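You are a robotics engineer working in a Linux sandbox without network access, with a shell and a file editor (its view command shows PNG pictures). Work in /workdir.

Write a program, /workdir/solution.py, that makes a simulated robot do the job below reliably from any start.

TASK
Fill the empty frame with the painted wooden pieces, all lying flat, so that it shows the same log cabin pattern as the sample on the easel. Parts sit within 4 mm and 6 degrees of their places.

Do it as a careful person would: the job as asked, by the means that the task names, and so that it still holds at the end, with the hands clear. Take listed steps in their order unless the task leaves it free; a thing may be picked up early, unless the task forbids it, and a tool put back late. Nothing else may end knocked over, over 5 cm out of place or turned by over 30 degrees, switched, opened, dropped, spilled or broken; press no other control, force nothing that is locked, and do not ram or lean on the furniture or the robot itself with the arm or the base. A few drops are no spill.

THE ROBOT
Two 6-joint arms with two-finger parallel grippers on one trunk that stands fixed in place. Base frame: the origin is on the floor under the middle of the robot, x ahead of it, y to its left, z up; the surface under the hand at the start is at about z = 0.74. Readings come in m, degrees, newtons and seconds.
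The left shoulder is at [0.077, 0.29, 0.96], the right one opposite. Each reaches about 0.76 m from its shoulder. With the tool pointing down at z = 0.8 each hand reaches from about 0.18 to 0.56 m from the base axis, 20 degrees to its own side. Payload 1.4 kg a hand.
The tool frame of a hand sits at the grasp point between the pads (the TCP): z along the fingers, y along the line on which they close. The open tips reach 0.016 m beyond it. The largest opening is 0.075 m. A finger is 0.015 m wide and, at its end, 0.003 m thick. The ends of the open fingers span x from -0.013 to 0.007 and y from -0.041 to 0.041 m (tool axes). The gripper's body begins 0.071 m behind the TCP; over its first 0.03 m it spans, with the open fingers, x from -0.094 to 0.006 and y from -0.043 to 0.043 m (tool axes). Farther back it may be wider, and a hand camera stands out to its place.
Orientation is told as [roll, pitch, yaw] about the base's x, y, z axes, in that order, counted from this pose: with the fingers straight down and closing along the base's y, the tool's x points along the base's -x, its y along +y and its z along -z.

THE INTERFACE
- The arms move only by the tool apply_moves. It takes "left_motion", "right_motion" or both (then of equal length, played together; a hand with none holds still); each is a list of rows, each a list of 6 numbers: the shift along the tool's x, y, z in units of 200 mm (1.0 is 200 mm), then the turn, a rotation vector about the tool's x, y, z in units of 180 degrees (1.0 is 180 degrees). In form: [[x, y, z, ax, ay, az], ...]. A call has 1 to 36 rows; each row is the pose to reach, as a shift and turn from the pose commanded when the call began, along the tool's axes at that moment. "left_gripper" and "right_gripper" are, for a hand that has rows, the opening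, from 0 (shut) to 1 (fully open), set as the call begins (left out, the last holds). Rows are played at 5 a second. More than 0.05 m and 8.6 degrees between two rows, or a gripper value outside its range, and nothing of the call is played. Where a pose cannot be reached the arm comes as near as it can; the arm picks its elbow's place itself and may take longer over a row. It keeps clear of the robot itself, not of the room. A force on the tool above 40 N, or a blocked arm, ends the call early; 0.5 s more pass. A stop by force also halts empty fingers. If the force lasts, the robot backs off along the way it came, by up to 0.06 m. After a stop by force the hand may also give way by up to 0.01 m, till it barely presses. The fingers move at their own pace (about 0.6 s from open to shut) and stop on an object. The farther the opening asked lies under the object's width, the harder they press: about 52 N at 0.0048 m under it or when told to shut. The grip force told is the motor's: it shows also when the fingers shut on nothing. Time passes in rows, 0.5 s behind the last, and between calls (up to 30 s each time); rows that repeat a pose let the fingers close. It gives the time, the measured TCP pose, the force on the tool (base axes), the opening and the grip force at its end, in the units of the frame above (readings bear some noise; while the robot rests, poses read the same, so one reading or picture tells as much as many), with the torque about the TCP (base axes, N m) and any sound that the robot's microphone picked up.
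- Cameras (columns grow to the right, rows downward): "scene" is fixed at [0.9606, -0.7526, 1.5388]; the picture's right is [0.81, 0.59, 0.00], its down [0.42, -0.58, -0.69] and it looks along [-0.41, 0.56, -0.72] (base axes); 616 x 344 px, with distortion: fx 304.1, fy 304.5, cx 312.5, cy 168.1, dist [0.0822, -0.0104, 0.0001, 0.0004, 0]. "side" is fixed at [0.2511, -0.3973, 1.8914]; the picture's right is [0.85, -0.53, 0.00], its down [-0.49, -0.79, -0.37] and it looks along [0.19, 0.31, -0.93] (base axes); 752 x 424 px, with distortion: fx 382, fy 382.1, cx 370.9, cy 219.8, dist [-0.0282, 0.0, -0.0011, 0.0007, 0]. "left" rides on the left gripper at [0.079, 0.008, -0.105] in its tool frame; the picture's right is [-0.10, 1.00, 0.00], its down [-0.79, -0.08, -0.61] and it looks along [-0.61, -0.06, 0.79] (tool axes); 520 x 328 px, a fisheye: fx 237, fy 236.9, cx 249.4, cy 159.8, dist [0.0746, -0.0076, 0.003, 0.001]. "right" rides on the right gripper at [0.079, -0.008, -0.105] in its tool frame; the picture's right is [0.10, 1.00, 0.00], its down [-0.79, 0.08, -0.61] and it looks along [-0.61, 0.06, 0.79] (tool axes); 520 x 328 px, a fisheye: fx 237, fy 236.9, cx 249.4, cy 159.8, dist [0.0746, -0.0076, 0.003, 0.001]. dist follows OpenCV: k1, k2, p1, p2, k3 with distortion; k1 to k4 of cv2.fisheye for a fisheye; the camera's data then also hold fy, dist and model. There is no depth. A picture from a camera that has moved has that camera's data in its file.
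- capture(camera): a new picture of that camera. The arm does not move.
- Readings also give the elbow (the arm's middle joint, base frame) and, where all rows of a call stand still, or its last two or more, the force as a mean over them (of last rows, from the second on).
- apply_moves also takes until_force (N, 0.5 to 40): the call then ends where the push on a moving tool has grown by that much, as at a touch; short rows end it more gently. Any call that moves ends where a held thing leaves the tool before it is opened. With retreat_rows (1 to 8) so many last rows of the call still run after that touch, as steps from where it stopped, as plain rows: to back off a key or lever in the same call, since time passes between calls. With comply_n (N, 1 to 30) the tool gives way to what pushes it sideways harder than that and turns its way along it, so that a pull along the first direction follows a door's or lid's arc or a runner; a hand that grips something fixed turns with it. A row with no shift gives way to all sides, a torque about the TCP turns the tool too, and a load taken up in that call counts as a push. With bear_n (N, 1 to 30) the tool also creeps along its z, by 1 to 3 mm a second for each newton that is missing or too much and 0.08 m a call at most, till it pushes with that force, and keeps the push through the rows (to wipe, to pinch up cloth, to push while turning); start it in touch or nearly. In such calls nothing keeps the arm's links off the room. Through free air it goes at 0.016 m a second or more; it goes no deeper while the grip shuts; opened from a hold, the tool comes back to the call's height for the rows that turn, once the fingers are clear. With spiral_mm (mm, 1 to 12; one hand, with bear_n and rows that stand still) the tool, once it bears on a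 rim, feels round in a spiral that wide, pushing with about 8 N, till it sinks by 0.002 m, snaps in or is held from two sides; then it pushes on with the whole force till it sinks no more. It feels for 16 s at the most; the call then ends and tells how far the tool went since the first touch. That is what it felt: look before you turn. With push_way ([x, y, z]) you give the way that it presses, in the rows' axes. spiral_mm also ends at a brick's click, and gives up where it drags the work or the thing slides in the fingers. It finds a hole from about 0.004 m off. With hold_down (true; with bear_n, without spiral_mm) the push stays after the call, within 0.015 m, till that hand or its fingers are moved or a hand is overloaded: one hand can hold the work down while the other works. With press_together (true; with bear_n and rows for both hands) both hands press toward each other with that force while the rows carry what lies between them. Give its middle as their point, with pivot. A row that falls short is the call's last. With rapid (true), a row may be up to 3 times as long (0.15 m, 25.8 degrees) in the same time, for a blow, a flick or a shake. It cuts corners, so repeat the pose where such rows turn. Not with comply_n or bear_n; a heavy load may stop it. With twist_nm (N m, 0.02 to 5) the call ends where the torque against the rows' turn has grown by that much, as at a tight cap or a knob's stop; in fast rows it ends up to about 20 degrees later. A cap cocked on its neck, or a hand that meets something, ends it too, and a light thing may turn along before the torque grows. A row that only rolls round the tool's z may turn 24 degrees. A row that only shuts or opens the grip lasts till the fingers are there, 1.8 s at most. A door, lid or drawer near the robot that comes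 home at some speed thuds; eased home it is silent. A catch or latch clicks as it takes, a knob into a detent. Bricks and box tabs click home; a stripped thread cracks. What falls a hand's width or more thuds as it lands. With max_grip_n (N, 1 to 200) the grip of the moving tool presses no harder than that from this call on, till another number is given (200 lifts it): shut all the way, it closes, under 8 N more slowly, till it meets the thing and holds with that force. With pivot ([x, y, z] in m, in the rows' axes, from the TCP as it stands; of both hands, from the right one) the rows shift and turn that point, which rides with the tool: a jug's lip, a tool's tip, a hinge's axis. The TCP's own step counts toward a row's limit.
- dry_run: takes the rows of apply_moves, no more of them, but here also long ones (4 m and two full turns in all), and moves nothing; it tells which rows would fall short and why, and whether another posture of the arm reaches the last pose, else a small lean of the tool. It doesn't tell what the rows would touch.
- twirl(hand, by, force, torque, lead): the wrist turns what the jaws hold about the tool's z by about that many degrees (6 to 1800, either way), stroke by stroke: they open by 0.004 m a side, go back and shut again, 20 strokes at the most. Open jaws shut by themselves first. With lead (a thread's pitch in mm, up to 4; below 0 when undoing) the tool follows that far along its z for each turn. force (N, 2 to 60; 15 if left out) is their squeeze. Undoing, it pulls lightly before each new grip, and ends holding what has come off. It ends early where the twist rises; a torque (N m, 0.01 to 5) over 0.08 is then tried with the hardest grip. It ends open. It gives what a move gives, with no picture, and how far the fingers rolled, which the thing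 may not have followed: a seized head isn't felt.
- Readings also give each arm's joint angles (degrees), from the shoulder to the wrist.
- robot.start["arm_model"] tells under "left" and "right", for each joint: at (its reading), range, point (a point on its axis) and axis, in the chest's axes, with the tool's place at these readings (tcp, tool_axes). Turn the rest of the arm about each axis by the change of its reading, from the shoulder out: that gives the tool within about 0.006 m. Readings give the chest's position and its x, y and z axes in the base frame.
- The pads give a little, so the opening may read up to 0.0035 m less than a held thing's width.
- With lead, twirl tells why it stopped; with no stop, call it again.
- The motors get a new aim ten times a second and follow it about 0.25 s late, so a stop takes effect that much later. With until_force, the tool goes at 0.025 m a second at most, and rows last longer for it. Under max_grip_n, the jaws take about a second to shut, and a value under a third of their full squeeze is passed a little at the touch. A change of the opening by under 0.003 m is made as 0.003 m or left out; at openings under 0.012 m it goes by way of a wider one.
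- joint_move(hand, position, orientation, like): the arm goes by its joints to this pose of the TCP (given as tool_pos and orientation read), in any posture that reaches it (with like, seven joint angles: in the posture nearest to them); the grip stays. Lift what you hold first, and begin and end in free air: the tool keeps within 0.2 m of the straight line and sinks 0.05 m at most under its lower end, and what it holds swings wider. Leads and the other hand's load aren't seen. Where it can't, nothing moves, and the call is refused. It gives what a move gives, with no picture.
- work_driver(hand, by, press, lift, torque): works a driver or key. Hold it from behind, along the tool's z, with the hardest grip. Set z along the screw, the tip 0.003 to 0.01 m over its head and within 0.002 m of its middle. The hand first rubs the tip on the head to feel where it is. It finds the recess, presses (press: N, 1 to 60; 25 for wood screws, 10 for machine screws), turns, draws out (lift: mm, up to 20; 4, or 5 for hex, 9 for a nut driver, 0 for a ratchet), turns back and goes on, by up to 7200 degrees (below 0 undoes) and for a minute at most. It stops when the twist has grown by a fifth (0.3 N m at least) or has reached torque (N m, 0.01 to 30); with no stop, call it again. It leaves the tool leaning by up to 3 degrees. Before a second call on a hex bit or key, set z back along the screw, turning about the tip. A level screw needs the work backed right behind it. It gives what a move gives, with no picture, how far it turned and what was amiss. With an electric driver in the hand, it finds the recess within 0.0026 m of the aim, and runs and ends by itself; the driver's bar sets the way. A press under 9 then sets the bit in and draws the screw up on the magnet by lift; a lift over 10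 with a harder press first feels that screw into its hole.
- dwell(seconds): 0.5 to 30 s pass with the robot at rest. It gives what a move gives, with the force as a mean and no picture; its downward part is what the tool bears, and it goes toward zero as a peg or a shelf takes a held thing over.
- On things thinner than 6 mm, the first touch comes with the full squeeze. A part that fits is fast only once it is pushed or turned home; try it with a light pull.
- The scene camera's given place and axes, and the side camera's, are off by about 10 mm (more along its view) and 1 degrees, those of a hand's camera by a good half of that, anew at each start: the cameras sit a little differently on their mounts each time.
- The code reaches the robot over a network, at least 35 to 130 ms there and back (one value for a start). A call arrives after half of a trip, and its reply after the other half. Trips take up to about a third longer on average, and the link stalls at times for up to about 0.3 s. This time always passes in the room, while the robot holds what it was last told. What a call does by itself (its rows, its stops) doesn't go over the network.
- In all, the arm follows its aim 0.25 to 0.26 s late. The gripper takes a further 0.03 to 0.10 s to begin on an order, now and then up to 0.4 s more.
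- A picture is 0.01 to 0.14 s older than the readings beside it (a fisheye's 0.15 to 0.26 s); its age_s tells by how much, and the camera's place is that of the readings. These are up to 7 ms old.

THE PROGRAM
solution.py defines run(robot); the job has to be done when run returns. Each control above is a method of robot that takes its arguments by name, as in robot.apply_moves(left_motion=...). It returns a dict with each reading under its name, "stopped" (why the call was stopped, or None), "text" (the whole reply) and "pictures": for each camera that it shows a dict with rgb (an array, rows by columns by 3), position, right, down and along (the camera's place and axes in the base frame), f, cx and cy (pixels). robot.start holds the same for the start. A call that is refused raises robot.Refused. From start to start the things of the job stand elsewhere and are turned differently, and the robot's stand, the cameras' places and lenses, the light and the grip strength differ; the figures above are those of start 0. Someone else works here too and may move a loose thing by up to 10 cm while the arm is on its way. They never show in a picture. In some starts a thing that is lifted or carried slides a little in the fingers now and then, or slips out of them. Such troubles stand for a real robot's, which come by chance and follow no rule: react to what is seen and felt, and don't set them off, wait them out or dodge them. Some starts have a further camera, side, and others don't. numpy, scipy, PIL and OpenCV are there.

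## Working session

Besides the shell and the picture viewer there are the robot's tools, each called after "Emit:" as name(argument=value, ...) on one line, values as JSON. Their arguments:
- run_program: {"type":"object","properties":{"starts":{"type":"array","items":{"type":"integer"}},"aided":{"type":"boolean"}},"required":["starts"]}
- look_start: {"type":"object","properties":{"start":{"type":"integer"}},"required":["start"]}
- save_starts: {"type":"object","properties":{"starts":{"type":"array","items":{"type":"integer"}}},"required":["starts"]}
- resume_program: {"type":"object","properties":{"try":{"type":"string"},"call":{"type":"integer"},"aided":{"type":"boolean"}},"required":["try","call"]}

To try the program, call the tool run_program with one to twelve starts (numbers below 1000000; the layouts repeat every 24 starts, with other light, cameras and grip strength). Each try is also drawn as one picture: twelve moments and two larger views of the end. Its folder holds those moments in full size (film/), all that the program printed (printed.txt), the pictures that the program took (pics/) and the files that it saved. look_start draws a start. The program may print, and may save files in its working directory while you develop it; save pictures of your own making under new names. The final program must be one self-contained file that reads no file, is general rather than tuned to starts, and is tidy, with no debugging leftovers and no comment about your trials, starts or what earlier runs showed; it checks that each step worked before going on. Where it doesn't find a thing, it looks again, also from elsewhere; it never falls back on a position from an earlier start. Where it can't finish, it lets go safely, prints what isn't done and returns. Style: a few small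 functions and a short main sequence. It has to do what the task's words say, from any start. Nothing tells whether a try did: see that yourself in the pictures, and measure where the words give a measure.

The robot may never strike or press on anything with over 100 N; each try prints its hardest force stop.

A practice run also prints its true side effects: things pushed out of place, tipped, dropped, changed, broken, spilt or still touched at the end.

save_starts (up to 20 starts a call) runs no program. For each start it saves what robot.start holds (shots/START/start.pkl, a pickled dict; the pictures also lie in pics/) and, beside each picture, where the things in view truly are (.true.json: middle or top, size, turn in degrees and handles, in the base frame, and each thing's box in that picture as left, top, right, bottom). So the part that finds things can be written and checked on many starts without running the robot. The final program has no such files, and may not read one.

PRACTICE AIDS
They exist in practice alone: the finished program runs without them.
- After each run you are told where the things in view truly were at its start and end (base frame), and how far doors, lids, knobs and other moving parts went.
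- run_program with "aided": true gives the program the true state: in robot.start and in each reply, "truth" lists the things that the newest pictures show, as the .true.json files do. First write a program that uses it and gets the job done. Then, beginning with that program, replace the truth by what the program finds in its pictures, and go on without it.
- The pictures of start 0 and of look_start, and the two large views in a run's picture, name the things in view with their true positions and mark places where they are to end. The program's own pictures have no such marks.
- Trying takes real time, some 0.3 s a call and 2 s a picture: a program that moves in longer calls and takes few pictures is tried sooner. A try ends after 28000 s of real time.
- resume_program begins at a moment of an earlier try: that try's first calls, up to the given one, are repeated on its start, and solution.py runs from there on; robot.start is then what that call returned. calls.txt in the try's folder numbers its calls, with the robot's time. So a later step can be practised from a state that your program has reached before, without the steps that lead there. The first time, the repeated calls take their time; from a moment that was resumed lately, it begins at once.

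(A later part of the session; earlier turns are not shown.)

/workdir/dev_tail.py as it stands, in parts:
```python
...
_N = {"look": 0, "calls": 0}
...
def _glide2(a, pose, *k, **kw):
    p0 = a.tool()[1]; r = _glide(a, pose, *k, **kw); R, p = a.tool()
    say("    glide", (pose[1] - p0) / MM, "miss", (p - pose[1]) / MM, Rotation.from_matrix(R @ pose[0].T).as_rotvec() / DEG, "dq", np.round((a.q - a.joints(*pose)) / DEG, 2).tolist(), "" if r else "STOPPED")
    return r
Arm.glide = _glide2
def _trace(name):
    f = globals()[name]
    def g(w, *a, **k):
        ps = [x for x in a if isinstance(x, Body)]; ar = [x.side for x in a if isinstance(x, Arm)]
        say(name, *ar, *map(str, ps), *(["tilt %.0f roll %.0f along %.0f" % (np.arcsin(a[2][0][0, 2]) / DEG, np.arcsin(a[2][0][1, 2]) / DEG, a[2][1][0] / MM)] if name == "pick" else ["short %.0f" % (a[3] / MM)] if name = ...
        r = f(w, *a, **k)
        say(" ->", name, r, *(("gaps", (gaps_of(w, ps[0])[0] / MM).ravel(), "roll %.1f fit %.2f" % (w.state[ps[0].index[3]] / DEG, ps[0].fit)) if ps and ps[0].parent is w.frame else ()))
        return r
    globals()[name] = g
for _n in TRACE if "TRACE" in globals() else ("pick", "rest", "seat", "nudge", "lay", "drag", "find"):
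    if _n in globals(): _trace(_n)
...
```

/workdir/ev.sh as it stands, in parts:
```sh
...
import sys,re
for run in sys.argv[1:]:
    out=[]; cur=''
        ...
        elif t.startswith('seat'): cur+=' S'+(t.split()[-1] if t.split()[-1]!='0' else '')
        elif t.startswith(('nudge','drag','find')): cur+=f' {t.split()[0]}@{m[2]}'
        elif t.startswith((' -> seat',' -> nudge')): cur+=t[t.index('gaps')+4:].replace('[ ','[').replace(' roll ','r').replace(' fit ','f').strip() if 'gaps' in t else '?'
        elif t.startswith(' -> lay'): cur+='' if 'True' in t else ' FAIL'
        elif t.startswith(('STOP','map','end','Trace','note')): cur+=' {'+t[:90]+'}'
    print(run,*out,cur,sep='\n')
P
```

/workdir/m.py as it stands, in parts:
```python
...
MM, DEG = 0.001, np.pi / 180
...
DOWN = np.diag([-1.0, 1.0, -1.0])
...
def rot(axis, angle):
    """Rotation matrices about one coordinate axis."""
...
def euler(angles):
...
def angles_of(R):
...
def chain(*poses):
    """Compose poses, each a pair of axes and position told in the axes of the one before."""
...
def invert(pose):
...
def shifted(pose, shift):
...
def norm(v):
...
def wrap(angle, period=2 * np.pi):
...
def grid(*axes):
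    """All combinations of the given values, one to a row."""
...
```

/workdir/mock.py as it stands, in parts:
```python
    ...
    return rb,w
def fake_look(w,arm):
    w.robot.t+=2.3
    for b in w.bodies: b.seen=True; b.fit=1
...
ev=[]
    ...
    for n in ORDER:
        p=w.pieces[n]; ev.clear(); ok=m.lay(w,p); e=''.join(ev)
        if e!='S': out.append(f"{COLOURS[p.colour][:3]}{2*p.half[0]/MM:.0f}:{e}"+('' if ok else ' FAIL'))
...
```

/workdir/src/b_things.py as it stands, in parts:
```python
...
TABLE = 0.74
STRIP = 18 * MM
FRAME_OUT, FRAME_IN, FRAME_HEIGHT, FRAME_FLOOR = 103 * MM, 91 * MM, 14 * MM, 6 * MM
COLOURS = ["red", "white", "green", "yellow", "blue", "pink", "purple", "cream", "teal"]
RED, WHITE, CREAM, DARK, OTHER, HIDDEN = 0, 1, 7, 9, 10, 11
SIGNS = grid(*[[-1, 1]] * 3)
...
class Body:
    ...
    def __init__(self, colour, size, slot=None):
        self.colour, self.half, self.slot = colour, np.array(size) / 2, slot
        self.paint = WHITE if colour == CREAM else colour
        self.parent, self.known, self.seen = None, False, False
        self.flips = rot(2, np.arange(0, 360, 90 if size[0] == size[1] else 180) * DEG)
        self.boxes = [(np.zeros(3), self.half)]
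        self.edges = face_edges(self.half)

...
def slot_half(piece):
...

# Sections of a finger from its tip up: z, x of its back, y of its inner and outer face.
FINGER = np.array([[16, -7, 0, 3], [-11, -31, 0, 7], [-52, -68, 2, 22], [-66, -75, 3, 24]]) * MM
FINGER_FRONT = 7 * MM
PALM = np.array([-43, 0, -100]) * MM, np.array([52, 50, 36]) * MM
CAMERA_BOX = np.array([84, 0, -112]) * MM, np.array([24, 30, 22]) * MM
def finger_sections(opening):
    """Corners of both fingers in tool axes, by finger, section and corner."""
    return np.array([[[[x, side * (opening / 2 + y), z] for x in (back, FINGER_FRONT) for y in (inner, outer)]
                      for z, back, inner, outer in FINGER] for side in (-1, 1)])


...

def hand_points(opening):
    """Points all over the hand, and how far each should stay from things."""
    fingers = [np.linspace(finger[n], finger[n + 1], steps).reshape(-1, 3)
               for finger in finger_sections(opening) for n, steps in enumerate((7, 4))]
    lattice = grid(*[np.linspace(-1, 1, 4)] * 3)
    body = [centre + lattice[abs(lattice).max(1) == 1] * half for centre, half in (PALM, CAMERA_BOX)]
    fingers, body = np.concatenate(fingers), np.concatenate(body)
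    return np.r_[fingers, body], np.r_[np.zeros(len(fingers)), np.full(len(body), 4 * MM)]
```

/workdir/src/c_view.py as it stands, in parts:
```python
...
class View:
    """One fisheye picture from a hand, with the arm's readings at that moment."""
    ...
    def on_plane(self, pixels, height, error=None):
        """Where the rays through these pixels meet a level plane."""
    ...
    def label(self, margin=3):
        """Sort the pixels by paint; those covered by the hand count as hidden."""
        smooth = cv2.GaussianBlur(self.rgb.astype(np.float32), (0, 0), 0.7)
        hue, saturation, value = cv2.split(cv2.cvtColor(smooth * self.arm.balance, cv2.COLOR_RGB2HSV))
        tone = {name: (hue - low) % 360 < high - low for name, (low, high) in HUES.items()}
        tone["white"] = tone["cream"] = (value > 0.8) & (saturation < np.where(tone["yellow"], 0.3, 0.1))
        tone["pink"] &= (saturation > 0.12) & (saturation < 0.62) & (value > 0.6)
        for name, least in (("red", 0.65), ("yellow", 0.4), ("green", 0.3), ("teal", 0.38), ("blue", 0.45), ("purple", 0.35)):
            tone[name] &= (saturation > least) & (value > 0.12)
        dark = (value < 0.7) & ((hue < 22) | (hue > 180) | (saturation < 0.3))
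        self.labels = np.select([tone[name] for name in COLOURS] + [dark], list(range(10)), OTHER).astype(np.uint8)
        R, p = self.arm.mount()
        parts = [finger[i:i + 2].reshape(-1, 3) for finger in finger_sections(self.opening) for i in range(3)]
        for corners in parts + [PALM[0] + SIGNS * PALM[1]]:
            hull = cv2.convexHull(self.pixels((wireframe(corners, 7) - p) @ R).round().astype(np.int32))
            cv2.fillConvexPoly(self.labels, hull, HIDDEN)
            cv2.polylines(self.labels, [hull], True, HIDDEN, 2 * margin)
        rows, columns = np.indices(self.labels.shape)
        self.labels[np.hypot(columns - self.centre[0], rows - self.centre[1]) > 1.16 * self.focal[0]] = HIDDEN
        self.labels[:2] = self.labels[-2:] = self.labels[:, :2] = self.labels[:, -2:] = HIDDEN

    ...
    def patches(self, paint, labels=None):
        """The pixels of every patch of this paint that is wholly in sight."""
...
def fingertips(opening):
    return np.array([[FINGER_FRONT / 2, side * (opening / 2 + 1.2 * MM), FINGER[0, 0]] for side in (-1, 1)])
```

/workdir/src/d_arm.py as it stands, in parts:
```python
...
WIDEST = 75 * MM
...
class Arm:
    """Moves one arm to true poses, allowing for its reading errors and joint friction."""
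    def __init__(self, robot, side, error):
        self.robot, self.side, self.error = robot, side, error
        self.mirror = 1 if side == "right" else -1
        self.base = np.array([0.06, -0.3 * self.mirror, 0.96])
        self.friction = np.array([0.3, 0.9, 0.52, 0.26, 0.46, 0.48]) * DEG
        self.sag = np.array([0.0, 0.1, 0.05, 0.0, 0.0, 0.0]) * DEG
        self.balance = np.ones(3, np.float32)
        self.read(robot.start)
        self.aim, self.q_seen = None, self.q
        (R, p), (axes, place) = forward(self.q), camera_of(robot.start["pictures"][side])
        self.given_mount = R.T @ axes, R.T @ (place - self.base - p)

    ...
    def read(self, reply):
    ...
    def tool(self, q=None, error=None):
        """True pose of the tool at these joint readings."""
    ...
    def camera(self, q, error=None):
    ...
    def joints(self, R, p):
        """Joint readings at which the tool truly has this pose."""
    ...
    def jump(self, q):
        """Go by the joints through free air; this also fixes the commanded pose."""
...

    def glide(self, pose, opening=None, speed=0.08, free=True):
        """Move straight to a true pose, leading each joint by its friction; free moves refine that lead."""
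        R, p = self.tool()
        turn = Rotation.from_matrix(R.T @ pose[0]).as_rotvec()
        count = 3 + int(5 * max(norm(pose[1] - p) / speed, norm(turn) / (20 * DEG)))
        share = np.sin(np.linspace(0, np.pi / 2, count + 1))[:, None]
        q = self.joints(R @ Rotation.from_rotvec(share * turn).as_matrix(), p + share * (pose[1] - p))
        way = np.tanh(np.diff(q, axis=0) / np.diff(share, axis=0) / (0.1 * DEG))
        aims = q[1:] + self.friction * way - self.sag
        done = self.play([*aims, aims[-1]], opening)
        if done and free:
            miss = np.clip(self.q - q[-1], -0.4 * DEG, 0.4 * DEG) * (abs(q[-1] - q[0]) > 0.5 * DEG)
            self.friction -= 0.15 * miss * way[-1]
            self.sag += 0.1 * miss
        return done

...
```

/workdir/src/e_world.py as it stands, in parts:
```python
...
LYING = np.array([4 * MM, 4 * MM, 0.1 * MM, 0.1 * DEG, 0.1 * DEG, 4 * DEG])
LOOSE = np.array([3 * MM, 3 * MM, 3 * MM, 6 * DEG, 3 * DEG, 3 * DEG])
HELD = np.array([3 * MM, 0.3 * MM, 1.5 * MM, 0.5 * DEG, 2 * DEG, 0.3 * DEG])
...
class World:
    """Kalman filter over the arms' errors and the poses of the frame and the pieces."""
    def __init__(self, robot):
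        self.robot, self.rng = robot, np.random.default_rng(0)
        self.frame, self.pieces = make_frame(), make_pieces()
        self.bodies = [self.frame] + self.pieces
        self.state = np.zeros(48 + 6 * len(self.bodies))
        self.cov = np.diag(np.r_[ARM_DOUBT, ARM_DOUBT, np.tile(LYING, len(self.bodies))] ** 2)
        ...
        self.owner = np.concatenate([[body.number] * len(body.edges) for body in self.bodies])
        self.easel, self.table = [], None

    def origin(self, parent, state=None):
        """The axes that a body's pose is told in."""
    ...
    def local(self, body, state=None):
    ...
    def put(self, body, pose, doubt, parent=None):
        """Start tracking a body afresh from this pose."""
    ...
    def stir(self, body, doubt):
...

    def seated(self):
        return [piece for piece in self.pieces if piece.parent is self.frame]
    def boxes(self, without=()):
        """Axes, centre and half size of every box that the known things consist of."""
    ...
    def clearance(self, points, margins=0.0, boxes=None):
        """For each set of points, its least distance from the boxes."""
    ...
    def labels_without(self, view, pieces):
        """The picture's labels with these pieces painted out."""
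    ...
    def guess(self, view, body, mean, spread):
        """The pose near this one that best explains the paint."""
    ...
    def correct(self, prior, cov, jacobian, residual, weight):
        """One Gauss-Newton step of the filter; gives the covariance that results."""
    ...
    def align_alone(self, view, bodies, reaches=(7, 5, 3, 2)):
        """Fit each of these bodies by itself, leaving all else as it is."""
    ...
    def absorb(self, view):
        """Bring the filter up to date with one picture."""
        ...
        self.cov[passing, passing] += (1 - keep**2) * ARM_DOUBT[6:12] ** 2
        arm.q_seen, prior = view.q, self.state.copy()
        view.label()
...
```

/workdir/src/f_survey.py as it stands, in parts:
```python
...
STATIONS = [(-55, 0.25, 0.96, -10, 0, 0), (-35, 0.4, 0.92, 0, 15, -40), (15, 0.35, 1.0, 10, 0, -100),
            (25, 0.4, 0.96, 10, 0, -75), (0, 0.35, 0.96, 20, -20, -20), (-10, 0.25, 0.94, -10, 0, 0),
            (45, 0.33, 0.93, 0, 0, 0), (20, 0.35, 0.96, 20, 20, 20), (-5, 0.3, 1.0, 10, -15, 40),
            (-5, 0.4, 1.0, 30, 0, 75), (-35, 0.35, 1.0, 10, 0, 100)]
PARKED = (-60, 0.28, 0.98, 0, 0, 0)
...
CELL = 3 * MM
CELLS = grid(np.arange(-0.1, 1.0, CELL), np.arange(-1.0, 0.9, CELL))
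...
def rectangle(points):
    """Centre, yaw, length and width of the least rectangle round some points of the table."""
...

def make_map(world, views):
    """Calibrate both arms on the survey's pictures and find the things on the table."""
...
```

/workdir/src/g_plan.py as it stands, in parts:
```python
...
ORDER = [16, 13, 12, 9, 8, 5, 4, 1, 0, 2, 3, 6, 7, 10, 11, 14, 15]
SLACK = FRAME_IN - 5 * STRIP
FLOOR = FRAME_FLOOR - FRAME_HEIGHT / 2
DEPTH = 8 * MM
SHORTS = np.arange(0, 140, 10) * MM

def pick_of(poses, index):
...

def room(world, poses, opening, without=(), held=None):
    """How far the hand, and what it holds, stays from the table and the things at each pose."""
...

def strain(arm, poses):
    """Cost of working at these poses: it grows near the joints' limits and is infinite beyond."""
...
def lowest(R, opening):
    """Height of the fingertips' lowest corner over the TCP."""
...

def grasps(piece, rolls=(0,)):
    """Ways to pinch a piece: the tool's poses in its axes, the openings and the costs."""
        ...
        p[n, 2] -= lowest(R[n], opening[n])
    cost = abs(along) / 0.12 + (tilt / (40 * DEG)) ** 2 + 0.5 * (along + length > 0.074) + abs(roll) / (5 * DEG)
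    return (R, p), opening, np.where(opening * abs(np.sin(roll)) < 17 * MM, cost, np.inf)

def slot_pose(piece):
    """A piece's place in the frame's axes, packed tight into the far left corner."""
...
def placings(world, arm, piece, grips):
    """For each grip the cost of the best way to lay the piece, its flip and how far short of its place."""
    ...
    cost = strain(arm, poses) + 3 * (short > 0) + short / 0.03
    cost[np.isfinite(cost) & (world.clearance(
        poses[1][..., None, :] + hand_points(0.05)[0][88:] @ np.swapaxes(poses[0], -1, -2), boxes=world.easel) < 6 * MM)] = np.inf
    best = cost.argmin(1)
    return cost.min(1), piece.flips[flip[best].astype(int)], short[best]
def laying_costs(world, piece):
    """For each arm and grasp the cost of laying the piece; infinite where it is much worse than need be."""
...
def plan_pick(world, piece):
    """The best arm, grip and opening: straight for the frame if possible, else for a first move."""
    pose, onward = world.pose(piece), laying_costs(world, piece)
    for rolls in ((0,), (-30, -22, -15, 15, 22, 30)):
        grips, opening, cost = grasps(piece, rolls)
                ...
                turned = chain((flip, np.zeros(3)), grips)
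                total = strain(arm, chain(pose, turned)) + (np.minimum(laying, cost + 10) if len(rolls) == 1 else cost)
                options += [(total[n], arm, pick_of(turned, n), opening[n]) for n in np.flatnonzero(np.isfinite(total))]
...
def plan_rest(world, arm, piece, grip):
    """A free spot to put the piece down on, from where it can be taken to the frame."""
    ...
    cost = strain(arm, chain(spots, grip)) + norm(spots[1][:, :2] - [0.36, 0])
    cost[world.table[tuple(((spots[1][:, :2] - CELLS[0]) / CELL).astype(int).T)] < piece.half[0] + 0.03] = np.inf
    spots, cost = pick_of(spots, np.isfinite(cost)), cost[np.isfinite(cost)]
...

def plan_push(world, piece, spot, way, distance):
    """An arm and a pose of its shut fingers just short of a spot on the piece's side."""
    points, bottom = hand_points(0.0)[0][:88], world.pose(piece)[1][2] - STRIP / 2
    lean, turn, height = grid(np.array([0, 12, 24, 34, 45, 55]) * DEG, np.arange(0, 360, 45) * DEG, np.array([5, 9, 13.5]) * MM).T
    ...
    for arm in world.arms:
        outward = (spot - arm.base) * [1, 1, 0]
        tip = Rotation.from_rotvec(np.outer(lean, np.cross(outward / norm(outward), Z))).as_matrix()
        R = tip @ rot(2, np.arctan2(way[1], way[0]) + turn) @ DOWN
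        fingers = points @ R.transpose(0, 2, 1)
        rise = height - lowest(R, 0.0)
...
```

View /workdir/v/a.png

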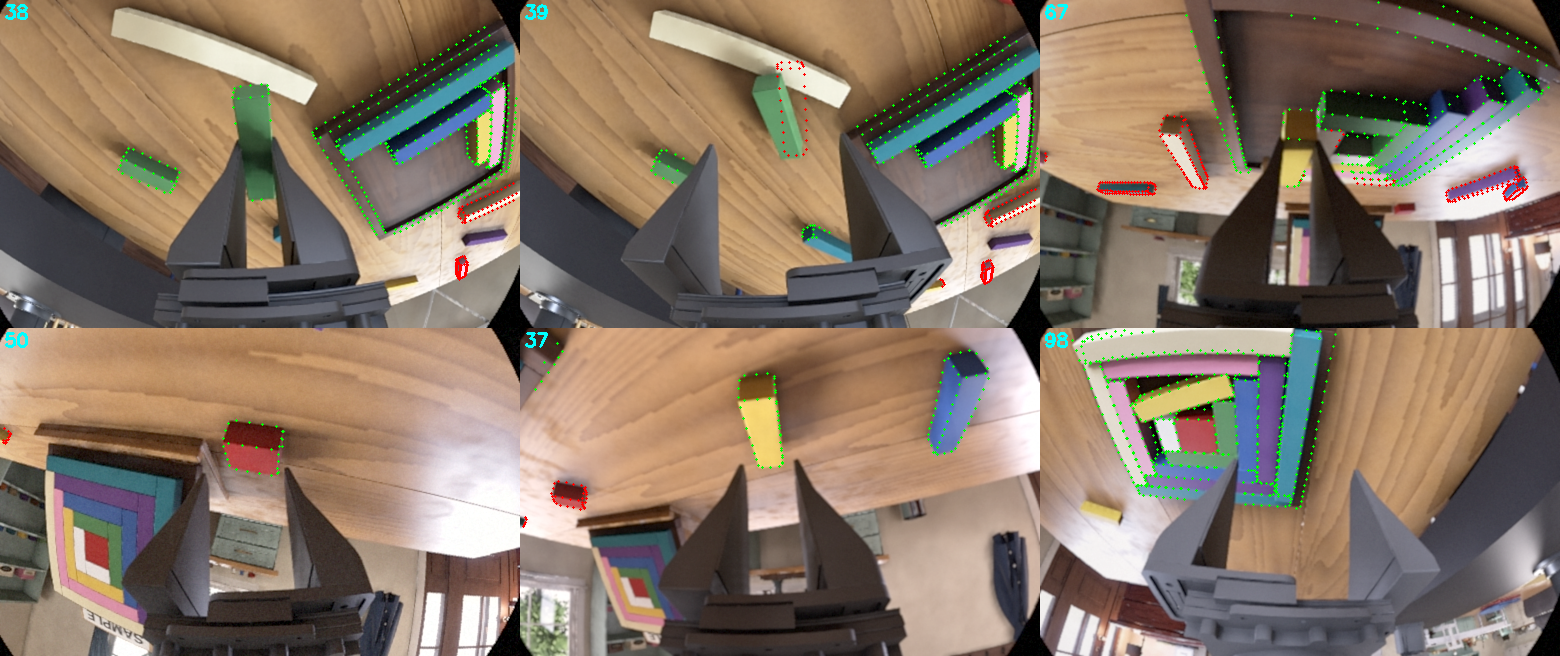

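```bash
cd /workdir; python - <<'E'
def sub(f,a,b,n=1):
    s=open(f).read(); assert s.count(a)>=1,(f,a); open(f,'w').write(s.replace(a,b,n))
B='src/b_things.py'
s=open(B).read(); i=s.index("# Sections of a finger"); j=s.index("PALM =")
s=s[:i]+'''# Sections of a finger from its tip up: z, x of its back and front, y of its inner and outer face.
FINGER = np.array([[16, -5, 4, 0, 3], [8, -13, 7, 0, 4], [-11, -31, 7, 0, 7], [-52, -68, 7, 2, 22], [-66, -75, 7, 3, 24]]) * MM
'''+s[j:]
s=s.replace("for x in (back, FINGER_FRONT) for y","for x in (back, front) for y").replace("for z, back, inner, outer in FINGER","for z, back, front, inner, outer in FINGER")
i=s.index("def hand_points")
s=s[:i]+'''def finger_points(opening):
    return np.concatenate([np.linspace(finger[n], finger[n + 1], steps, endpoint=False).reshape(-1, 3)
                           for finger in finger_sections(opening) for n, steps in enumerate((2, 4, 4))])


def body_points():
    lattice = grid(*[np.linspace(-1, 1, 4)] * 3)
    return np.concatenate([centre + lattice[abs(lattice).max(1) == 1] * half for centre, half in (PALM, CAMERA_BOX)])


'''
open(B,'w').write(s)
sub('src/c_view.py',"for i in range(3)]","for i in range(4)]")
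sub('src/c_view.py',"[[FINGER_FRONT / 2, side","[[FINGER[0, 2], side")
D='src/d_arm.py'
s=open(D).read(); i=s.index("    def glide(")
s=s[:i]+'''    def glide(self, pose, opening=None, speed=0.08, within=None, free=True):
        """Move straight to a true pose, leading each joint by its friction; try again till within that distance."""
        for attempt in range(3 if within else 1):
            R, p = self.tool()
            if attempt and norm(pose[1] - p) < within:
                break
            turn = Rotation.from_matrix(R.T @ pose[0]).as_rotvec()
            count = 3 + int(5 * max(norm(pose[1] - p) / speed, norm(turn) / (20 * DEG)))
            share = np.sin(np.linspace(0, np.pi / 2, count + 1))[:, None]
            q = self.joints(R @ Rotation.from_rotvec(share * turn).as_matrix(), p + share * (pose[1] - p))
            way = np.tanh(np.diff(q, axis=0) / np.diff(share, axis=0) / (0.1 * DEG))
            lead = self.friction * way - self.sag
            if attempt:
                lead += way * np.clip(np.sign(way) * (self.aim - self.q - lead), 0, 1.5 * DEG)
            if not self.play([*(q[1:] + lead), q[-1] + lead[-1]], opening):
                return False
            if free and not attempt:
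                miss = np.clip(self.q - q[-1], -0.4 * DEG, 0.4 * DEG) * (abs(q[-1] - q[0]) > 0.5 * DEG)
                self.friction -= 0.08 * miss * way[-1]
                self.sag += 0.08 * miss
        return True

    def rise(self, height, opening=None):
        return self.glide(shifted(self.tool(), height * Z), opening, free=False)

    def grip(self, opening):
        self.play([self.q - self.sag] * 3, opening)


'''
open(D,'w').write(s)
W='src/e_world.py'
sub(W,'''    def seated(self):''','''    def lose(self, piece):
        """Forget where a piece is, but for a hint where to look."""
        self.put(piece, self.pose(piece), LOOSE)
        piece.known = False

    def flatten(self, piece):
        """Take a piece that is nearly flat on the table, or on the frame's floor, to be quite flat."""
        flat = np.array([(FLOOR if piece.parent else TABLE) + STRIP / 2, 0, 0])
        if abs(flat - self.state[piece.index[2:5]]) @ [1, *piece.half[1::-1]] < 3.5 * MM:
            jacobian = np.eye(len(self.state))[piece.index[2:5]]
            self.cov = self.correct(self.state.copy(), self.cov, jacobian, flat - jacobian @ self.state, LYING[2:5] ** -2)
            piece.play = LYING
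        return piece.play is LYING

    def seated(self):''')
sub(W,"LOOSE = np.array([3 * MM, 3 * MM, 3 * MM, 6 * DEG, 3 * DEG, 3 * DEG])","LOOSE = np.array([3 * MM, 3 * MM, 4 * MM, 8 * DEG, 4 * DEG, 3 * DEG])")
sub(B,"COLOURS = [","FLOOR = FRAME_FLOOR - FRAME_HEIGHT / 2\nCOLOURS = [")
sub(B,"self.parent, self.known, self.seen = None, False, False","self.parent, self.known, self.seen, self.play, self.fit, self.shown = None, False, False, None, 0.0, 0.0")
F='src/f_survey.py'
sub(F,'''def make_map(''','''def table_margin(world, points):
    """How far points are inside the table's edge."""
    cells = np.clip((points[..., :2] - CELLS[0]) / CELL, 0, np.array(world.table.shape) - 1).astype(int)
    return world.table[cells[..., 0], cells[..., 1]]


def fit_to_patch(world, view, piece, pixels):
    """Lay a piece over a patch of its paint, flat on the table or propped up; gives how well that fits, and the pose."""
    trials = []
    for lift, play in ((0, LYING), (6 * MM, LOOSE), (13 * MM, LOOSE), (22 * MM, LOOSE)):
        x, y, yaw, length, _ = rectangle(view.on_plane(pixels, TABLE + STRIP + lift))
        if -14 * MM < length - 2 * piece.half[0] < 30 * MM and not any(trial[0] > 1.65 for trial in trials):
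            world.put(piece, (rot(2, yaw), np.array([x, y, TABLE + STRIP / 2 + lift])), play)
            world.state[piece.index], score = world.guess(view, piece, world.state[piece.index], 1.5 * play)
            world.align_alone(view, [piece], (5, 3, 2))
            trials.append(((piece.fit + max(score, 0)) * (piece.shown > 7) + 0.12 * (lift == 0), world.pose(piece), play))
    piece.known = False
    return max(trials, key=lambda trial: trial[0], default=(0, None, None))


def discover(world, view, piece):
    """Look for a piece among the patches of its paint, telling it from others of that paint."""
    rivals = [other for other in world.pieces if other.paint == piece.paint and other.parent is None]
    before = {other: (world.pose(other), other.known, other.play) for other in rivals}
    labels = world.labels_without(view, [other for other in world.seated() if other.paint == piece.paint])
    state, cov, found = world.state.copy(), world.cov.copy(), {}
    for other in rivals:
        other.known = False
    for pixels in view.patches(piece.paint, labels):
        spot = view.on_plane(pixels.mean(0)[None], TABLE + STRIP)
        if (table_margin(world, spot) > 0 and norm(spot - view.arm.camera(view.q)[1]) < 0.5
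                and world.clearance(spot[None] + 0.03 * Z, boxes=world.easel) > 0):
            *trial, winner = max(((*fit_to_patch(world, view, other, pixels), other) for other in rivals), key=lambda t: t[0])
            if trial[0] > found.get(winner, [1.05])[0]:
                found[winner] = trial
    world.state[:], world.cov = state, cov
    for other in rivals:
        pose, other.known, other.play = before[other]
        if other in found and not (other.known and norm(pose[1] - found[other][1][1]) < 6 * MM):
            world.put(other, *found[other][1:])
        other.seen = other in found
    for other, (_, pose, _) in found.items():
        if piece not in found and piece.known and norm(before[piece][0][1] - pose[1]) < 0.02:
            world.put(piece, before[other][0], LYING)
            piece.known = before[other][1]
    return piece.seen


def make_map(''')
s=open(F).read().rstrip()+'''
    for piece in world.pieces:
        for view in views:
            if not piece.known:
                discover(world, view, piece)


'''
open(F,'w').write(s)
G='src/g_plan.py'
sub(G,"FLOOR = FRAME_FLOOR - FRAME_HEIGHT / 2\nDEPTH = 8 * MM\n","DEPTH = 9 * MM\n")
s=open(G).read(); i=s.index("def room("); j=s.index("def strain(")
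s=s[:i]+'''def carried(poses, points):
    """Points given in tool axes, for each pose of the tool."""
    return poses[1][..., None, :] + points @ np.swapaxes(poses[0], -1, -2)


def outline(piece):
    return grid(np.linspace(-1, 1, 13), [-1, 1], [-1]) * piece.half


def room(world, poses, opening, without=(), held=None):
    """How far the hand, and what it holds, stays from the table and the things at each pose."""
    points = np.r_[body_points(), finger_points(opening)]
    if held is not None:
        points = np.r_[points, carried(world.local(held), outline(held)) @ DOWN]
    spots, margins = carried(poses, points), 4 * MM * (np.arange(len(points)) < len(body_points()))
    above = (spots[..., 2] - margins).min(-1) - TABLE
    return np.minimum(world.clearance(spots, margins, world.boxes([*without, held])), above)


'''+s[j:]
s=s.replace('''    cost[np.isfinite(cost) & (world.clearance(
        poses[1][..., None, :] + hand_points(0.05)[0][88:] @ np.swapaxes(poses[0], -1, -2), boxes=world.easel) < 6 * MM)] = np.inf
''','''    fine = np.isfinite(cost)
    cost[fine] += np.where(world.clearance(carried(pick_of(poses, fine), body_points()), boxes=world.easel) < 6 * MM, np.inf, 0)
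''')
s=s.replace('''    cost[world.table[tuple(((spots[1][:, :2] - CELLS[0]) / CELL).astype(int).T)] < piece.half[0] + 0.03] = np.inf''','''    cost[table_margin(world, spots[1]) < piece.half[0] + 0.03] = np.inf''')
s=s.replace("hand_points(0.0)[0][:88], world","finger_points(0.0), world")
s=s.replace('''        outward = (spot - arm.base) * [1, 1, 0]
        tip = Rotation.from_rotvec(np.outer(lean, np.cross(outward / norm(outward), Z))).as_matrix()
        R = tip @ rot(2, np.arctan2(way[1], way[0]) + turn) @ DOWN
''','''        R = leaning(arm, spot, lean, np.arctan2(way[1], way[0]) + turn)
''')
s=s.replace('''def plan_push(''','''def leaning(arm, spot, lean, yaw):
    """Tool axes that are turned by the yaw, then leant to reach out toward the spot."""
    bearing = np.arctan2(*(spot - arm.base)[1::-1])
    return rot(2, bearing) @ rot(1, -lean) @ rot(2, yaw - bearing) @ DOWN


def plan_push(''')
s=s.replace("cost = abs(along) / 0.12 + (tilt / (40 * DEG)) ** 2 + 0.5","cost = (along / 0.08) ** 2 + (tilt / (27 * DEG)) ** 2 + 0.5").replace("np.minimum(laying, cost + 10)","np.minimum(laying, cost / 4 + onward.min() + 2)")
s=s.replace("np.where(opening * abs(np.sin(roll)) < 17 * MM, cost, np.inf)","np.where(opening * abs(np.sin(roll)) < 11.5 * MM, cost, np.inf)").replace("(-30, -22, -15, 15, 22, 30)","(-22, -12, 12, 22)")
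s=s.rstrip()+'''


def plan_drag(world, piece):
    """An arm, a pose with its shut fingertips on top of the piece, and a shift that draws it to a better spot."""
    pose, options = world.pose(piece), []
    lean, turn, along = grid(np.array([0, 15, 30, 40, 48, 56]) * DEG, np.array([-105, -90, -45, 0, 45, 90, 105]) * DEG,
                             np.linspace(-1, 1, 5) * (piece.half[0] - 8 * MM)).T
    for arm in world.arms:
        R = leaning(arm, pose[1], lean, np.arctan2(*(pose[1] - arm.base)[1::-1]) + turn)
        p = carried(pose, along[:, None] * X + STRIP / 2 * Z) - FINGER[0, 0] * R[..., 2] * [1, 1, 0] - lowest(R, 0.0)[:, None] * Z
        cost = 0.5 * strain(arm, (R, p)) + lean / (30 * DEG) + abs(along) / 0.1
        cost[room(world, (R, p), 0.0, [piece]) < 1 * MM] = np.inf
        options += [(cost.min(), arm, pick_of((R, p), cost.argmin()))]
    cost, arm, press = min(options, key=lambda option: option[0])
    bearing, length = grid(np.arange(0, 360, 15) * DEG, [0.03, 0.06, 0.09, 0.12]).T
    shifts = length[:, None] * rot(2, bearing)[..., 0]
    steps = shifts[:, None] * np.linspace(0.2, 1, 5)[:, None]
    sweep = carried(pose, outline(piece) + 4 * MM * Z) + steps[:, :, None]
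    fixed = world.clearance(sweep, boxes=world.boxes([other for other in world.pieces if other.parent is None]))
    loose = world.clearance(sweep, boxes=world.boxes([piece]))
    cost += strain(arm, shifted(press, shifts)) + np.maximum(norm((press[1] + shifts - arm.base)[:, :2]) - 0.5, 0) / 0.03
    cost += length / 0.2 + np.maximum(0.02 - loose[:, -1], 0) / 0.012 + 2 * (loose.min(1) < 1 * MM) + 6 * (fixed.min(1) < 4 * MM)
    cost += 20 * (table_margin(world, sweep[:, -1]).min(1) < 0.02)
    cost += 10 * (room(world, (press[0], press[1] + steps), 0.0, [piece]).min(1) < -3 * MM)
    return (arm, press, shifts[cost.argmin()]) if np.isfinite(cost.min()) else None


def plan_view(world, spot, distance):
    """An arm and a pose from which its camera looks steeply at a spot, and otherwise than the last time."""
    yaw, tilt, extra = grid(np.arange(0, 360, 20) * DEG, np.arange(-45, 31, 15) * DEG, [0, 0.06, 0.14]).T
    R = rot(2, yaw) @ rot(1, -tilt) @ DOWN
    sight, last = R @ [-0.4, 0, 0.917], (spot - world.eye) / norm(spot - world.eye)
    options = []
    for arm in world.arms:
        poses = R, spot - (distance + extra)[:, None] * sight - R @ arm.given_mount[1]
        cost = strain(arm, poses) + 4 * (1 + sight[:, 2]) + extra / 0.1 + 4 * np.maximum(0.55 - norm(sight - last), 0)
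        cost += 0.3 * abs(arm.joints(*poses) - arm.q).max(1) + 5 * (room(world, poses, WIDEST) < 0.02)
        options.append((cost.min(), arm, pick_of(poses, cost.argmin())))
    return min(options, key=lambda option: option[0])[1:]


'''
open(G,'w').write(s)
sub(W,"        self.easel, self.table = [], None","        self.easel, self.table, self.eye = [], None, Z")
sub(W,"        arm.q_seen, prior = view.q, self.state.copy()","        arm.q_seen, prior, self.eye = view.q, self.state.copy(), arm.camera(view.q)[1]")
E
cat > src/h_act.py <<'E'
# ---------------------------------------------------------------- looking and moving about

def held_by(world, arm):
    return next((piece for piece in world.pieces if piece.parent is arm), None)


def snapshot(world, arm):
    time.sleep(0.3)
    return View(world.robot.capture(camera=arm.side)["pictures"][arm.side], arm)


def look(world, arm, piece=None):
    """Take in a picture; a piece that is wanted but not where it was is sought in all of it."""
    view = snapshot(world, arm)
    if held_by(world, arm):
        world.stir(held_by(world, arm), 0.3 * HELD)
    world.absorb(view)
    if piece is not None and not piece.seen:
        world.lose(piece)
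        discover(world, view, piece)
    return view


def swing(world, arm, goal, opening=None):
    """Go through free air to these joint angles, by a detour if something is in the way."""
    options = []
    for rise, pull in ((0, 0), (0.04, 0.03), (0.08, 0.1), (0.14, 0.18)):
        stops = [arm.q, goal]
        for q in (arm.q, goal) if rise else ():
            R, p = arm.tool(q)
            outward = (p - arm.base) * [1, 1, 0]
            stops.insert(-1, arm.joints(R, p + rise * Z - min(pull, norm(outward) - 0.25) * outward / norm(outward)))
        path = np.concatenate([np.linspace(first, second, 14) for first, second in zip(stops, stops[1:])])
        gaps = room(world, arm.tool(path), WIDEST, held=held_by(world, arm))
        options.append((min(gaps.min() - min(gaps[0], gaps[-1], 0.02), -3 * MM), -rise, stops))
    return arm.play([*max(options, key=lambda option: option[:2])[2][1:], goal], opening)


def park(world, arm):
    if not arm.parked:
        swing(world, arm, arm.station(*PARKED), None if held_by(world, arm) else WIDEST)
    arm.parked = True


def travel(world, arm, goal, opening=None):
    """Bring one arm to these joint angles, with the other standing aside."""
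    park(world, world.arms[arm is world.arms[0]])
    if arm.parked:
        arm.jump(arm.station(*PARKED))
    arm.parked = False
    return swing(world, arm, goal, opening)


def hover(world, arm, pose, height, opening=None):
    return travel(world, arm, arm.joints(*shifted(pose, height * Z)), opening)


def inspect(world, spot, distance, piece=None):
    arm, pose = plan_view(world, spot, distance)
    hover(world, arm, pose, 0.0, WIDEST)
    look(world, arm, piece)


def find(world, piece):
    """Seek a lost piece where it was last, then all over the table."""
    for distance in (0.2, 0.28, 0.24) if piece.play is not None else ():
        if not piece.known:
            inspect(world, np.r_[world.pose(piece)[1][:2], TABLE], distance, piece)
    for arm in world.arms:
        for station in STATIONS:
            if not piece.known:
                travel(world, arm, arm.station(*station), WIDEST)
                look(world, arm, piece)
    return piece.known


def survey(world):
    """Look over the table with both hands."""
    views = []
    for arm in world.arms:
        arm.jump(arm.station(*PARKED))
    for arm in world.arms:
        for station in STATIONS:
            arm.jump(arm.station(*station))
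            views.append(snapshot(world, arm))
        arm.jump(arm.station(*PARKED))
    make_map(world, views)


# ---------------------------------------------------------------- handling the pieces

def holds(arm, piece):
    return abs(arm.opening - 2 * piece.half[1]) < 8 * MM


def carrying(world, arm, piece):
    """Whether the piece is still in the fingers; if not, the hand comes clear and it counts as lost."""
    if piece.parent is arm and holds(arm, piece):
        return True
    world.lose(piece)
    arm.rise(0.03, WIDEST)
    return False


def approach(world, arm, piece, pose, opening):
    """Come down to a pose that is given in the piece's axes; tells whether the piece stayed where it was."""
    planned = world.pose(piece)
    hover(world, arm, chain(planned, pose), 0.055, WIDEST)
    for height in (0.018, 0.0):
        world.stir(piece, 0.4 * piece.play)
        view = look(world, arm, piece)
        if height and piece.known and piece.parent is None:
            discover(world, view, piece)
        if not piece.known or norm(carried(world.pose(piece), SIGNS * piece.half) - carried(planned, SIGNS * piece.half)).max() > 0.012:
            arm.rise(0.04 if height == 0 else 0.005)
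            return False
        arm.glide(shifted(chain(world.pose(piece), pose), height * Z), opening, within=None if height else 1.8 * MM)
    return True


def pick(world, piece, arm, grip, opening):
    """Pinch the piece and lift it; tells whether it is in the hand."""
    if not approach(world, arm, piece, grip, opening):
        return False
    arm.grip(0.0)
    if holds(arm, piece):
        R, p = chain(invert(world.origin(arm)), world.pose(piece))
        roll, pitch, yaw = angles_of(R)
        square = euler(np.array([0, pitch, yaw - wrap(yaw, np.pi / 2)])) if abs(wrap(yaw, np.pi)) < 1 else \
            euler(np.array([roll, 0, yaw - wrap(yaw, np.pi / 2)]))
        world.put(piece, chain(world.origin(arm), (square, p * [1, 0, 1])), HELD, arm)
        if arm.rise(0.05):
            look(world, arm)
    return carrying(world, arm, piece)


def grip_on(world, piece):
    """The tool's pose in the axes of the piece that it holds."""
    return chain(invert(world.local(piece)), (DOWN, np.zeros(3)))


def let_go(world, arm, piece, landing, parent=None):
    arm.grip(2 * piece.half[1] + 9 * MM)
    world.put(piece, landing, LOOSE, parent)
    arm.rise(0.018)
    arm.rise(0.03, WIDEST)
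    look(world, arm, piece)
    world.flatten(piece)


def rest(world, arm, piece, spot):
    """Put the piece down on the table for another grasp."""
    hover(world, arm, chain(spot, grip_on(world, piece)), 0.05)
    if carrying(world, arm, piece):
        look(world, arm)
        pose = chain(spot, grip_on(world, piece))
        arm.glide(shifted(pose, max(2 * MM, TABLE + 2 * MM - pose[1][2] - lowest(pose[0], 0.03)) * Z))
        let_go(world, arm, piece, spot)


def jostle(world):
    world.stir(world.frame, 0.5 * LYING * [1, 1, 0, 0, 0, 0.5])
    for piece in world.seated():
        world.stir(piece, 0.2 * LYING)


def seat(world, arm, piece, flip, short):
    """Lower the piece beside its neighbours, slide it against them and let it drop the last bit."""
    turn, place = slot_pose(piece)
    turn, place, first = turn @ flip, place - short * X, not world.seated()

    def tool_for(gap, lift, pitch=0.0):
        grip = grip_on(world, piece)
        flat = chain((turn, place), grip)
        least = (FRAME_HEIGHT / 2 if first else FLOOR + STRIP) + 1.2 * MM - flat[1][2] - lowest(flat[0], STRIP)
        shift = [-gap * (short == 0), -gap, max(least, lift)]
        return chain(world.pose(world.frame), (rot(1, pitch) @ turn, place + shift), grip)

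    walled_in = (place[:2] - slot_half(piece)).min() < 0.01 - FRAME_IN
    slide, pitch = (8.5 * MM, 3.3 * DEG) if first else (11 * MM * walled_in, 0.0)
    hover(world, arm, tool_for(5 * MM, 0.055, pitch), 0.0)
    for lift, within in ((0.024, None), (slide, 2 * MM)):
        if not carrying(world, arm, piece):
            return
        look(world, arm)
        arm.glide(tool_for(5 * MM, lift, pitch), within=within)
    if carrying(world, arm, piece):
        arm.glide(tool_for(-2 * MM, slide, pitch), speed=0.015, within=2.7 * MM, free=False)
        if first:
            arm.glide(tool_for(-2 * MM, 3 * MM), speed=0.015, free=False)
        jostle(world)
        let_go(world, arm, piece, chain(world.pose(world.frame), (turn, place)), world.frame)


def fetch(world, piece, plan):
    """Take the piece to its place, or to a spot from where that can be done."""
    arm, start = plan[0], world.pose(piece)
    if pick(world, piece, *plan):
        grip = grip_on(world, piece)
        cost, flip, short = (column[0] for column in placings(world, arm, piece, (grip[0][None], grip[1][None])))
        depth = STRIP / 2 - grip[1][2] - lowest(grip[0], STRIP)
        sound = piece.seen and 4 * MM < depth < 13 * MM and abs(grip[0][2, 1]) < 0.1 and -grip[0][2, 2] > np.cos(34 * DEG)
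        if sound and cost + grip_cost(piece, grip) < laying_costs(world, piece).min() + 2.6:
            seat(world, arm, piece, flip, short)
        else:
            rest(world, arm, piece, plan_rest(world, arm, piece, grip) or start)


def drag(world, piece):
    """Draw a piece that cannot be pinched nearer, or into the open, with the fingertips on its top."""
    plan = plan_drag(world, piece)
    if plan is None:
        return False
    arm, press, shift = plan
    press = chain(invert(world.pose(piece)), press)
    if approach(world, arm, piece, shifted(press, 3 * MM * Z), 0.0):
        press = shifted(chain(world.pose(piece), press), -5 * MM * Z)
        arm.glide(press, speed=0.02, free=False)
        arm.glide(shifted(press, shift), speed=0.05, free=False)
        arm.rise(0.025)
        arm.rise(0.04, WIDEST)
        world.put(piece, shifted(world.pose(piece), shift), LOOSE)
        look(world, arm, piece)
        world.flatten(piece)
    return True


def gaps_of(world, piece):
    """How far each end of a piece is from its place, and the piece's axes, both in the frame's axes."""
    (R, p), (turn, place) = chain(invert(world.pose(world.frame)), world.pose(piece)), slot_pose(piece)
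    R = max((R @ flip for flip in piece.flips), key=lambda R: R[:, 0] @ turn[:, 0])
    return place - p + np.outer([-1, 1], (turn - R)[:, 0]) * piece.half[0], R


def nudge(world, piece):
    """Push a piece in the frame toward its place with the shut fingers."""
    gaps, R = gaps_of(world, piece)
    along, across = piece.slot[1], 1 - piece.slot[1]
    sideways = gaps[:, across]
    if sideways.max() > min(gaps[:, along].mean(), 3 * MM):
        share = 0.6 * np.clip(np.diff(sideways)[0] / (0.25 * abs(sideways).sum() + 2 * MM), -1, 1)
        axis, gap = across, np.interp(share, [-1, 1], sideways)
        offset = share * piece.half[0] * R[:, 0] - piece.half[1] * R[:, 1] * np.sign(R[across, 1])
    else:
        axis, gap, offset = along, gaps[:, along].mean(), -piece.half[0] * R[:, 0]
    distance, turn = min(max(gap, 0) + 2.5 * MM, 0.04), world.pose(world.frame)[0]
    way = turn[:, axis]
    plan = plan_push(world, piece, world.pose(piece)[1] + turn @ offset, way, distance)
    if plan is None:
        return False
    arm, pose = plan[0], chain(invert(world.pose(piece)), plan[1])
    if approach(world, arm, piece, chain(invert(world.pose(piece)), shifted(plan[1], -5 * MM * way)), 0.0):
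        arm.glide(shifted(chain(world.pose(piece), pose), distance * way), speed=0.025, within=2.5 * MM, free=False)
        arm.glide(shifted(arm.tool(), 0.02 * Z - 8 * MM * way), free=False)
        jostle(world)
        world.put(piece, shifted(world.pose(piece), min(distance, gap) * way), LOOSE, world.frame)
        arm.rise(0.03, WIDEST)
        look(world, arm, piece)
        world.flatten(piece)
    return True


# ---------------------------------------------------------------- the job

def in_place(world, piece, tolerance):
    gaps = gaps_of(world, piece)[0][:, :2]
    return piece.parent is world.frame and piece.play is LYING and -3.5 * MM < gaps.min() and gaps.max() < tolerance


def pushable(world, piece):
    """Whether a piece lies in the frame so that pushes toward the far left corner bring it home."""
    gaps, R = gaps_of(world, piece)
    return (gaps[:, :2].min() > -3.5 * MM and gaps[:, 1].max() < 0.025 and gaps[:, 2].min() > -0.012
            and R[piece.slot[1], 0] > np.cos(25 * DEG) and abs(slot_pose(piece)[1][0] - gaps[:, 0].mean()) < FRAME_IN)


def lay(world, piece, tolerance):
    """Work on one piece until it is seen to lie flat in its place."""
    failures, doubted = 0, False
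    for _ in range(24):
        if not piece.known and not find(world, piece):
            return False
        if piece.parent is None and pushable(world, piece):
            world.put(piece, world.pose(piece), LOOSE, world.frame)
            world.flatten(piece)
        if in_place(world, piece, tolerance):
            return True
        if piece.parent is world.frame and not doubted and gaps_of(world, piece)[0].max() < 0.01:
            inspect(world, world.pose(piece)[1], 0.19, piece)
            world.flatten(piece)
            doubted = True
            continue
        doubted = False
        if piece.parent is world.frame and pushable(world, piece) and nudge(world, piece):
            continue
        if piece.parent is world.frame:
            world.put(piece, world.pose(piece), LOOSE)
        plan = plan_pick(world, piece) if failures % 3 < 2 else None
        if plan:
            fetch(world, piece, plan)
        elif not drag(world, piece):
            return False
        failures += not piece.known or plan is None
    return False


def run(robot):
    world = World(robot)
    survey(world)
    for piece in world.pieces:
        find(world, piece)
    for rank, number in enumerate(ORDER):
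        if not lay(world, world.pieces[number], 2.2 * MM):
            print("Not done: the", world.pieces[number])
            break
    for arm in world.arms:
        park(world, arm)
E
python - <<'E'
def sub(f,a,b,n=1):
    s=open(f).read(); assert s.count(a)>=1,(f,a); open(f,'w').write(s.replace(a,b,n))
sub('/workdir/src/d_arm.py',"self.aim, self.q_seen = None, self.q","self.aim, self.q_seen, self.parked = None, self.q, True")
G='/workdir/src/g_plan.py'
sub(G,'''    cost = (along / 0.08) ** 2 + (tilt / (27 * DEG)) ** 2 + 0.5 * (along + length > 0.074) + abs(roll) / (5 * DEG)
''','''    cost = grip_cost(piece, (R, p)) + abs(roll) / (5 * DEG)
''')
sub(G,'''def grasps(''','''def grip_cost(piece, grip):
    """A grip should be upright and central, with the piece's end in the camera's sight."""
    R, p = grip
    tips, back = p + 0.012 * R[..., 2], -R[..., 0] * [1, 1, 0]
    unseen = (tips * back).sum(-1) / norm(back) + piece.half[0] > 0.074
    return (norm(tips[..., :2]) / 0.08) ** 2 + (R[..., 2, 0] / np.sin(27 * DEG)) ** 2 + 0.5 * unseen


def grasps(''')
sub('/workdir/mock.py',"def fake_look(w,arm):","m.discover=lambda *a:True\ndef fake_look(w,arm,piece=None):")
sub('/workdir/mock.py',"ok=m.lay(w,p)","ok=m.lay(w,p,.002)")
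sub('/workdir/dev_tail.py','''    p0 = a.tool()[1]; r''','''    p0 = a.tool()[1]; _N["target"] = a.joints(*pose), kw.get("free", True); r''')
sub('/workdir/dev_tail.py','''Arm.glide = _glide2
''','''Arm.glide = _glide2
_play = Arm.play; _G = open("glides.pkl", "wb")
def _play2(a, aims, *k):
    q0, a0 = a.q.copy(), a.aim.copy(); r = _play(a, aims, *k); t = _N.get("target")
    pickle.dump((a.side, q0, a0, np.array(aims), a.q.copy(), t, a.opening, r), _G); _G.flush(); return r
Arm.play = _play2
''')
sub('/workdir/dev_tail.py','''R, p = a.tool()
''','''R, p = a.tool(); _N["target"] = None
''')
sub('/workdir/dev_tail.py','"drag", "find"):','"drag", "find", "inspect"):')
sub('/workdir/dev_tail.py','''        ps = [x for''','''        if name == "find" and a[0].known: return True
        ps = [x for''')
sub('/workdir/ev.sh',"('nudge','drag','find')): cur","('nudge','drag','find','inspect')): cur")
sub('/workdir/ev.sh',"(' -> seat',' -> nudge')","(' -> seat',' -> nudge',' -> inspect')")
sub('/workdir/ev.sh',"""cur+=t[t.index('gaps')+4:].replace('[ ','[').replace(' roll ','r').replace(' fit ','f').strip() if 'gaps' in t else '?'""","""cur+=short(t) if 'gaps' in t else '?'""")
sub('/workdir/ev.sh',"for run in sys","""def short(t):
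    v=[float(x) for x in re.findall(r'-?\\d+\\.\\d*',t[t.index('gaps'):])]
    if max(v[0],v[1],v[3],v[4])<2.2 and min(v[:5])>-2 and abs(v[2])+abs(v[5])<.5: return '.'
    return '[%.0f,%.0f;%.0f,%.0f'%(v[0],v[3],v[1],v[4])+(' z%.0f,%.0f r%.0f'%(-v[2],-v[5],v[6]) if abs(v[2])+abs(v[5])>.5 else '')+']'+('f%.1f'%v[7] if v[7]<.6 else '')
for run in sys""")
sub('/workdir/ev.sh',"print(run,*out,cur,sep='\\n')","print(run,' | '.join(re.sub(r'^(l\\d+ \\w\\w\\w)[a-z]*',r'\\1',x) for x in [*out,cur] if not re.fullmatch(r'l\\d+ \\w+: P.\\([^)]*\\)( R P.\\([^)]*\\))? S\\.',x)))")
E
python mock.py; python t2.py | grep -v "^   " | cut -c1-110
```

```text
0 t791 cpu3 cre144:~RS pin108:~S yel72:RS gre72:RS tea162:~S
1 t967 cpu7 tea180:~RS cre144:RS100nnn pin108:S80nn yel72:S70nn whi36:S50nn red36:~S gre54:RS pur126:RS tea162:~S
2 t811 cpu4 cre144:S40n pur144:~RS pin108:S20n yel72:RS red36:d~S gre54:~RS
3 t682 cpu3 red36:~S tea162:~S
4 t769 cpu4 cre144:RS gre72:RS red36:~S whi54:RS
5 t701 cpu3 pin108:~S gre72:dS red36:~S whi54:~S cre162:~S
6 t1014 cpu7 cre144:d~RS60nn pur144:dS pin108:~S40n yel72:RS20n red36:RS whi54:RS gre54:RS yel90:d~S
7 t907 cpu5 cre144:S40n pur144:RS pin108:RS20n blu108:RS whi36:dRS blu90:d~S
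8 t965 cpu8 cre144:S90nnn pur144:RS pin108:S80nn blu108:dRS yel72:S40n whi36:RS20n pur126:dS
9 t1004 cpu8 tea180:dS cre144:S90nnn pin108:~RS50nn blu108:d~RS yel72:~S50nn whi36:~S70nn
10 t701 cpu3 pin108:dS
11 t853 cpu6 cre144:S80nn pin108:RS60nn yel72:S40n whi36:S30n red36:d~S whi54:dS cre162:~S
12 t768 cpu5 cre144:S50nn pin108:S30n blu108:~S gre72:~S yel90:~RS
13 t755 cpu4 cre144:S40n whi54:RS pur126:dS cre162:~S
14 t1024 cpu8 cre144:RS70nn pur144:~RS pin108:S50nn yel72:S100nnn whi36:S10n red36:R~S gre54:RS yel90:~RS
15 t764 cpu4 cre144:dS gre72:dddS red36:~S whi54:~S gre54:dS blu90:dS
16 t919 cpu7 cre144:S70nn pur144:RS pin108:~S70nn yel72:S30n gre72:~RS whi36:dS60nn pur126:~S
17 t823 cpu4 cre144:S30n pin108:RS whi36:RS whi54:RS pin126:~RS tea162:~S
18 t810 cpu4 blu108:~RS yel72:RS whi36:dS red36:d~S whi54:~S
19 t725 cpu4 cre144:~S60nn gre72:~S
20 t1137 cpu9 cre144:S130nnnn pin108:S100nnn yel72:RS90nnn gre72:RS whi36:~S70nn red36:RS whi54:RS gre54:RS blu90:RS
21 t704 cpu3 cre144:RS blu108:~S red36:~S tea162:~S
22 t825 cpu4 cre144:RS yel72:RS gre54:RS blu90:~S pin126:~RS
23 t885 cpu4 cre144:RS yel72:RS red36:d~RS whi54:dRS gre54:RS tea162:~S
0 missing ['cream0.162'] [] shift [-14.65 -14.92] rot -1.98 err med 1.3 max 479.2 frame 0.1 yaw rms 9.85 scale
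2 missing [] [] shift [-7.95  0.86] rot 0.24 err med 0.5 max 1.1 frame 1.1 yaw rms 0.57 scale 0.0005 sample [0
6 missing [] [] shift [-3.01  5.66] rot 0.40 err med 1.2 max 3.7 frame 0.3 yaw rms 0.54 scale 0.0029 sample [ 
9 missing [] [] shift [-16.57   0.03] rot 0.45 err med 0.9 max 5.9 frame 0.2 yaw rms 0.72 scale 0.0016 sample 
13 missing ['cream0.162'] [] shift [ 3.49 -0.99] rot -0.28 err med 0.8 max 110.0 frame 0.7 yaw rms 10.38 scale
15 missing [] [] shift [3.17 5.  ] rot 0.46 err med 1.2 max 664.6 frame 1.1 yaw rms 4.39 scale -0.1152 sample 
20 missing [] [] shift [-13.11   1.94] rot 0.35 err med 1.3 max 2.3 frame 0.3 yaw rms 0.36 scale 0.0038 sample
23 missing [] [] shift [-7.56 12.96] rot 1.69 err med 0.9 max 2.5 frame 0.2 yaw rms 1.42 scale 0.0017 sample [
6.7948689460754395
```

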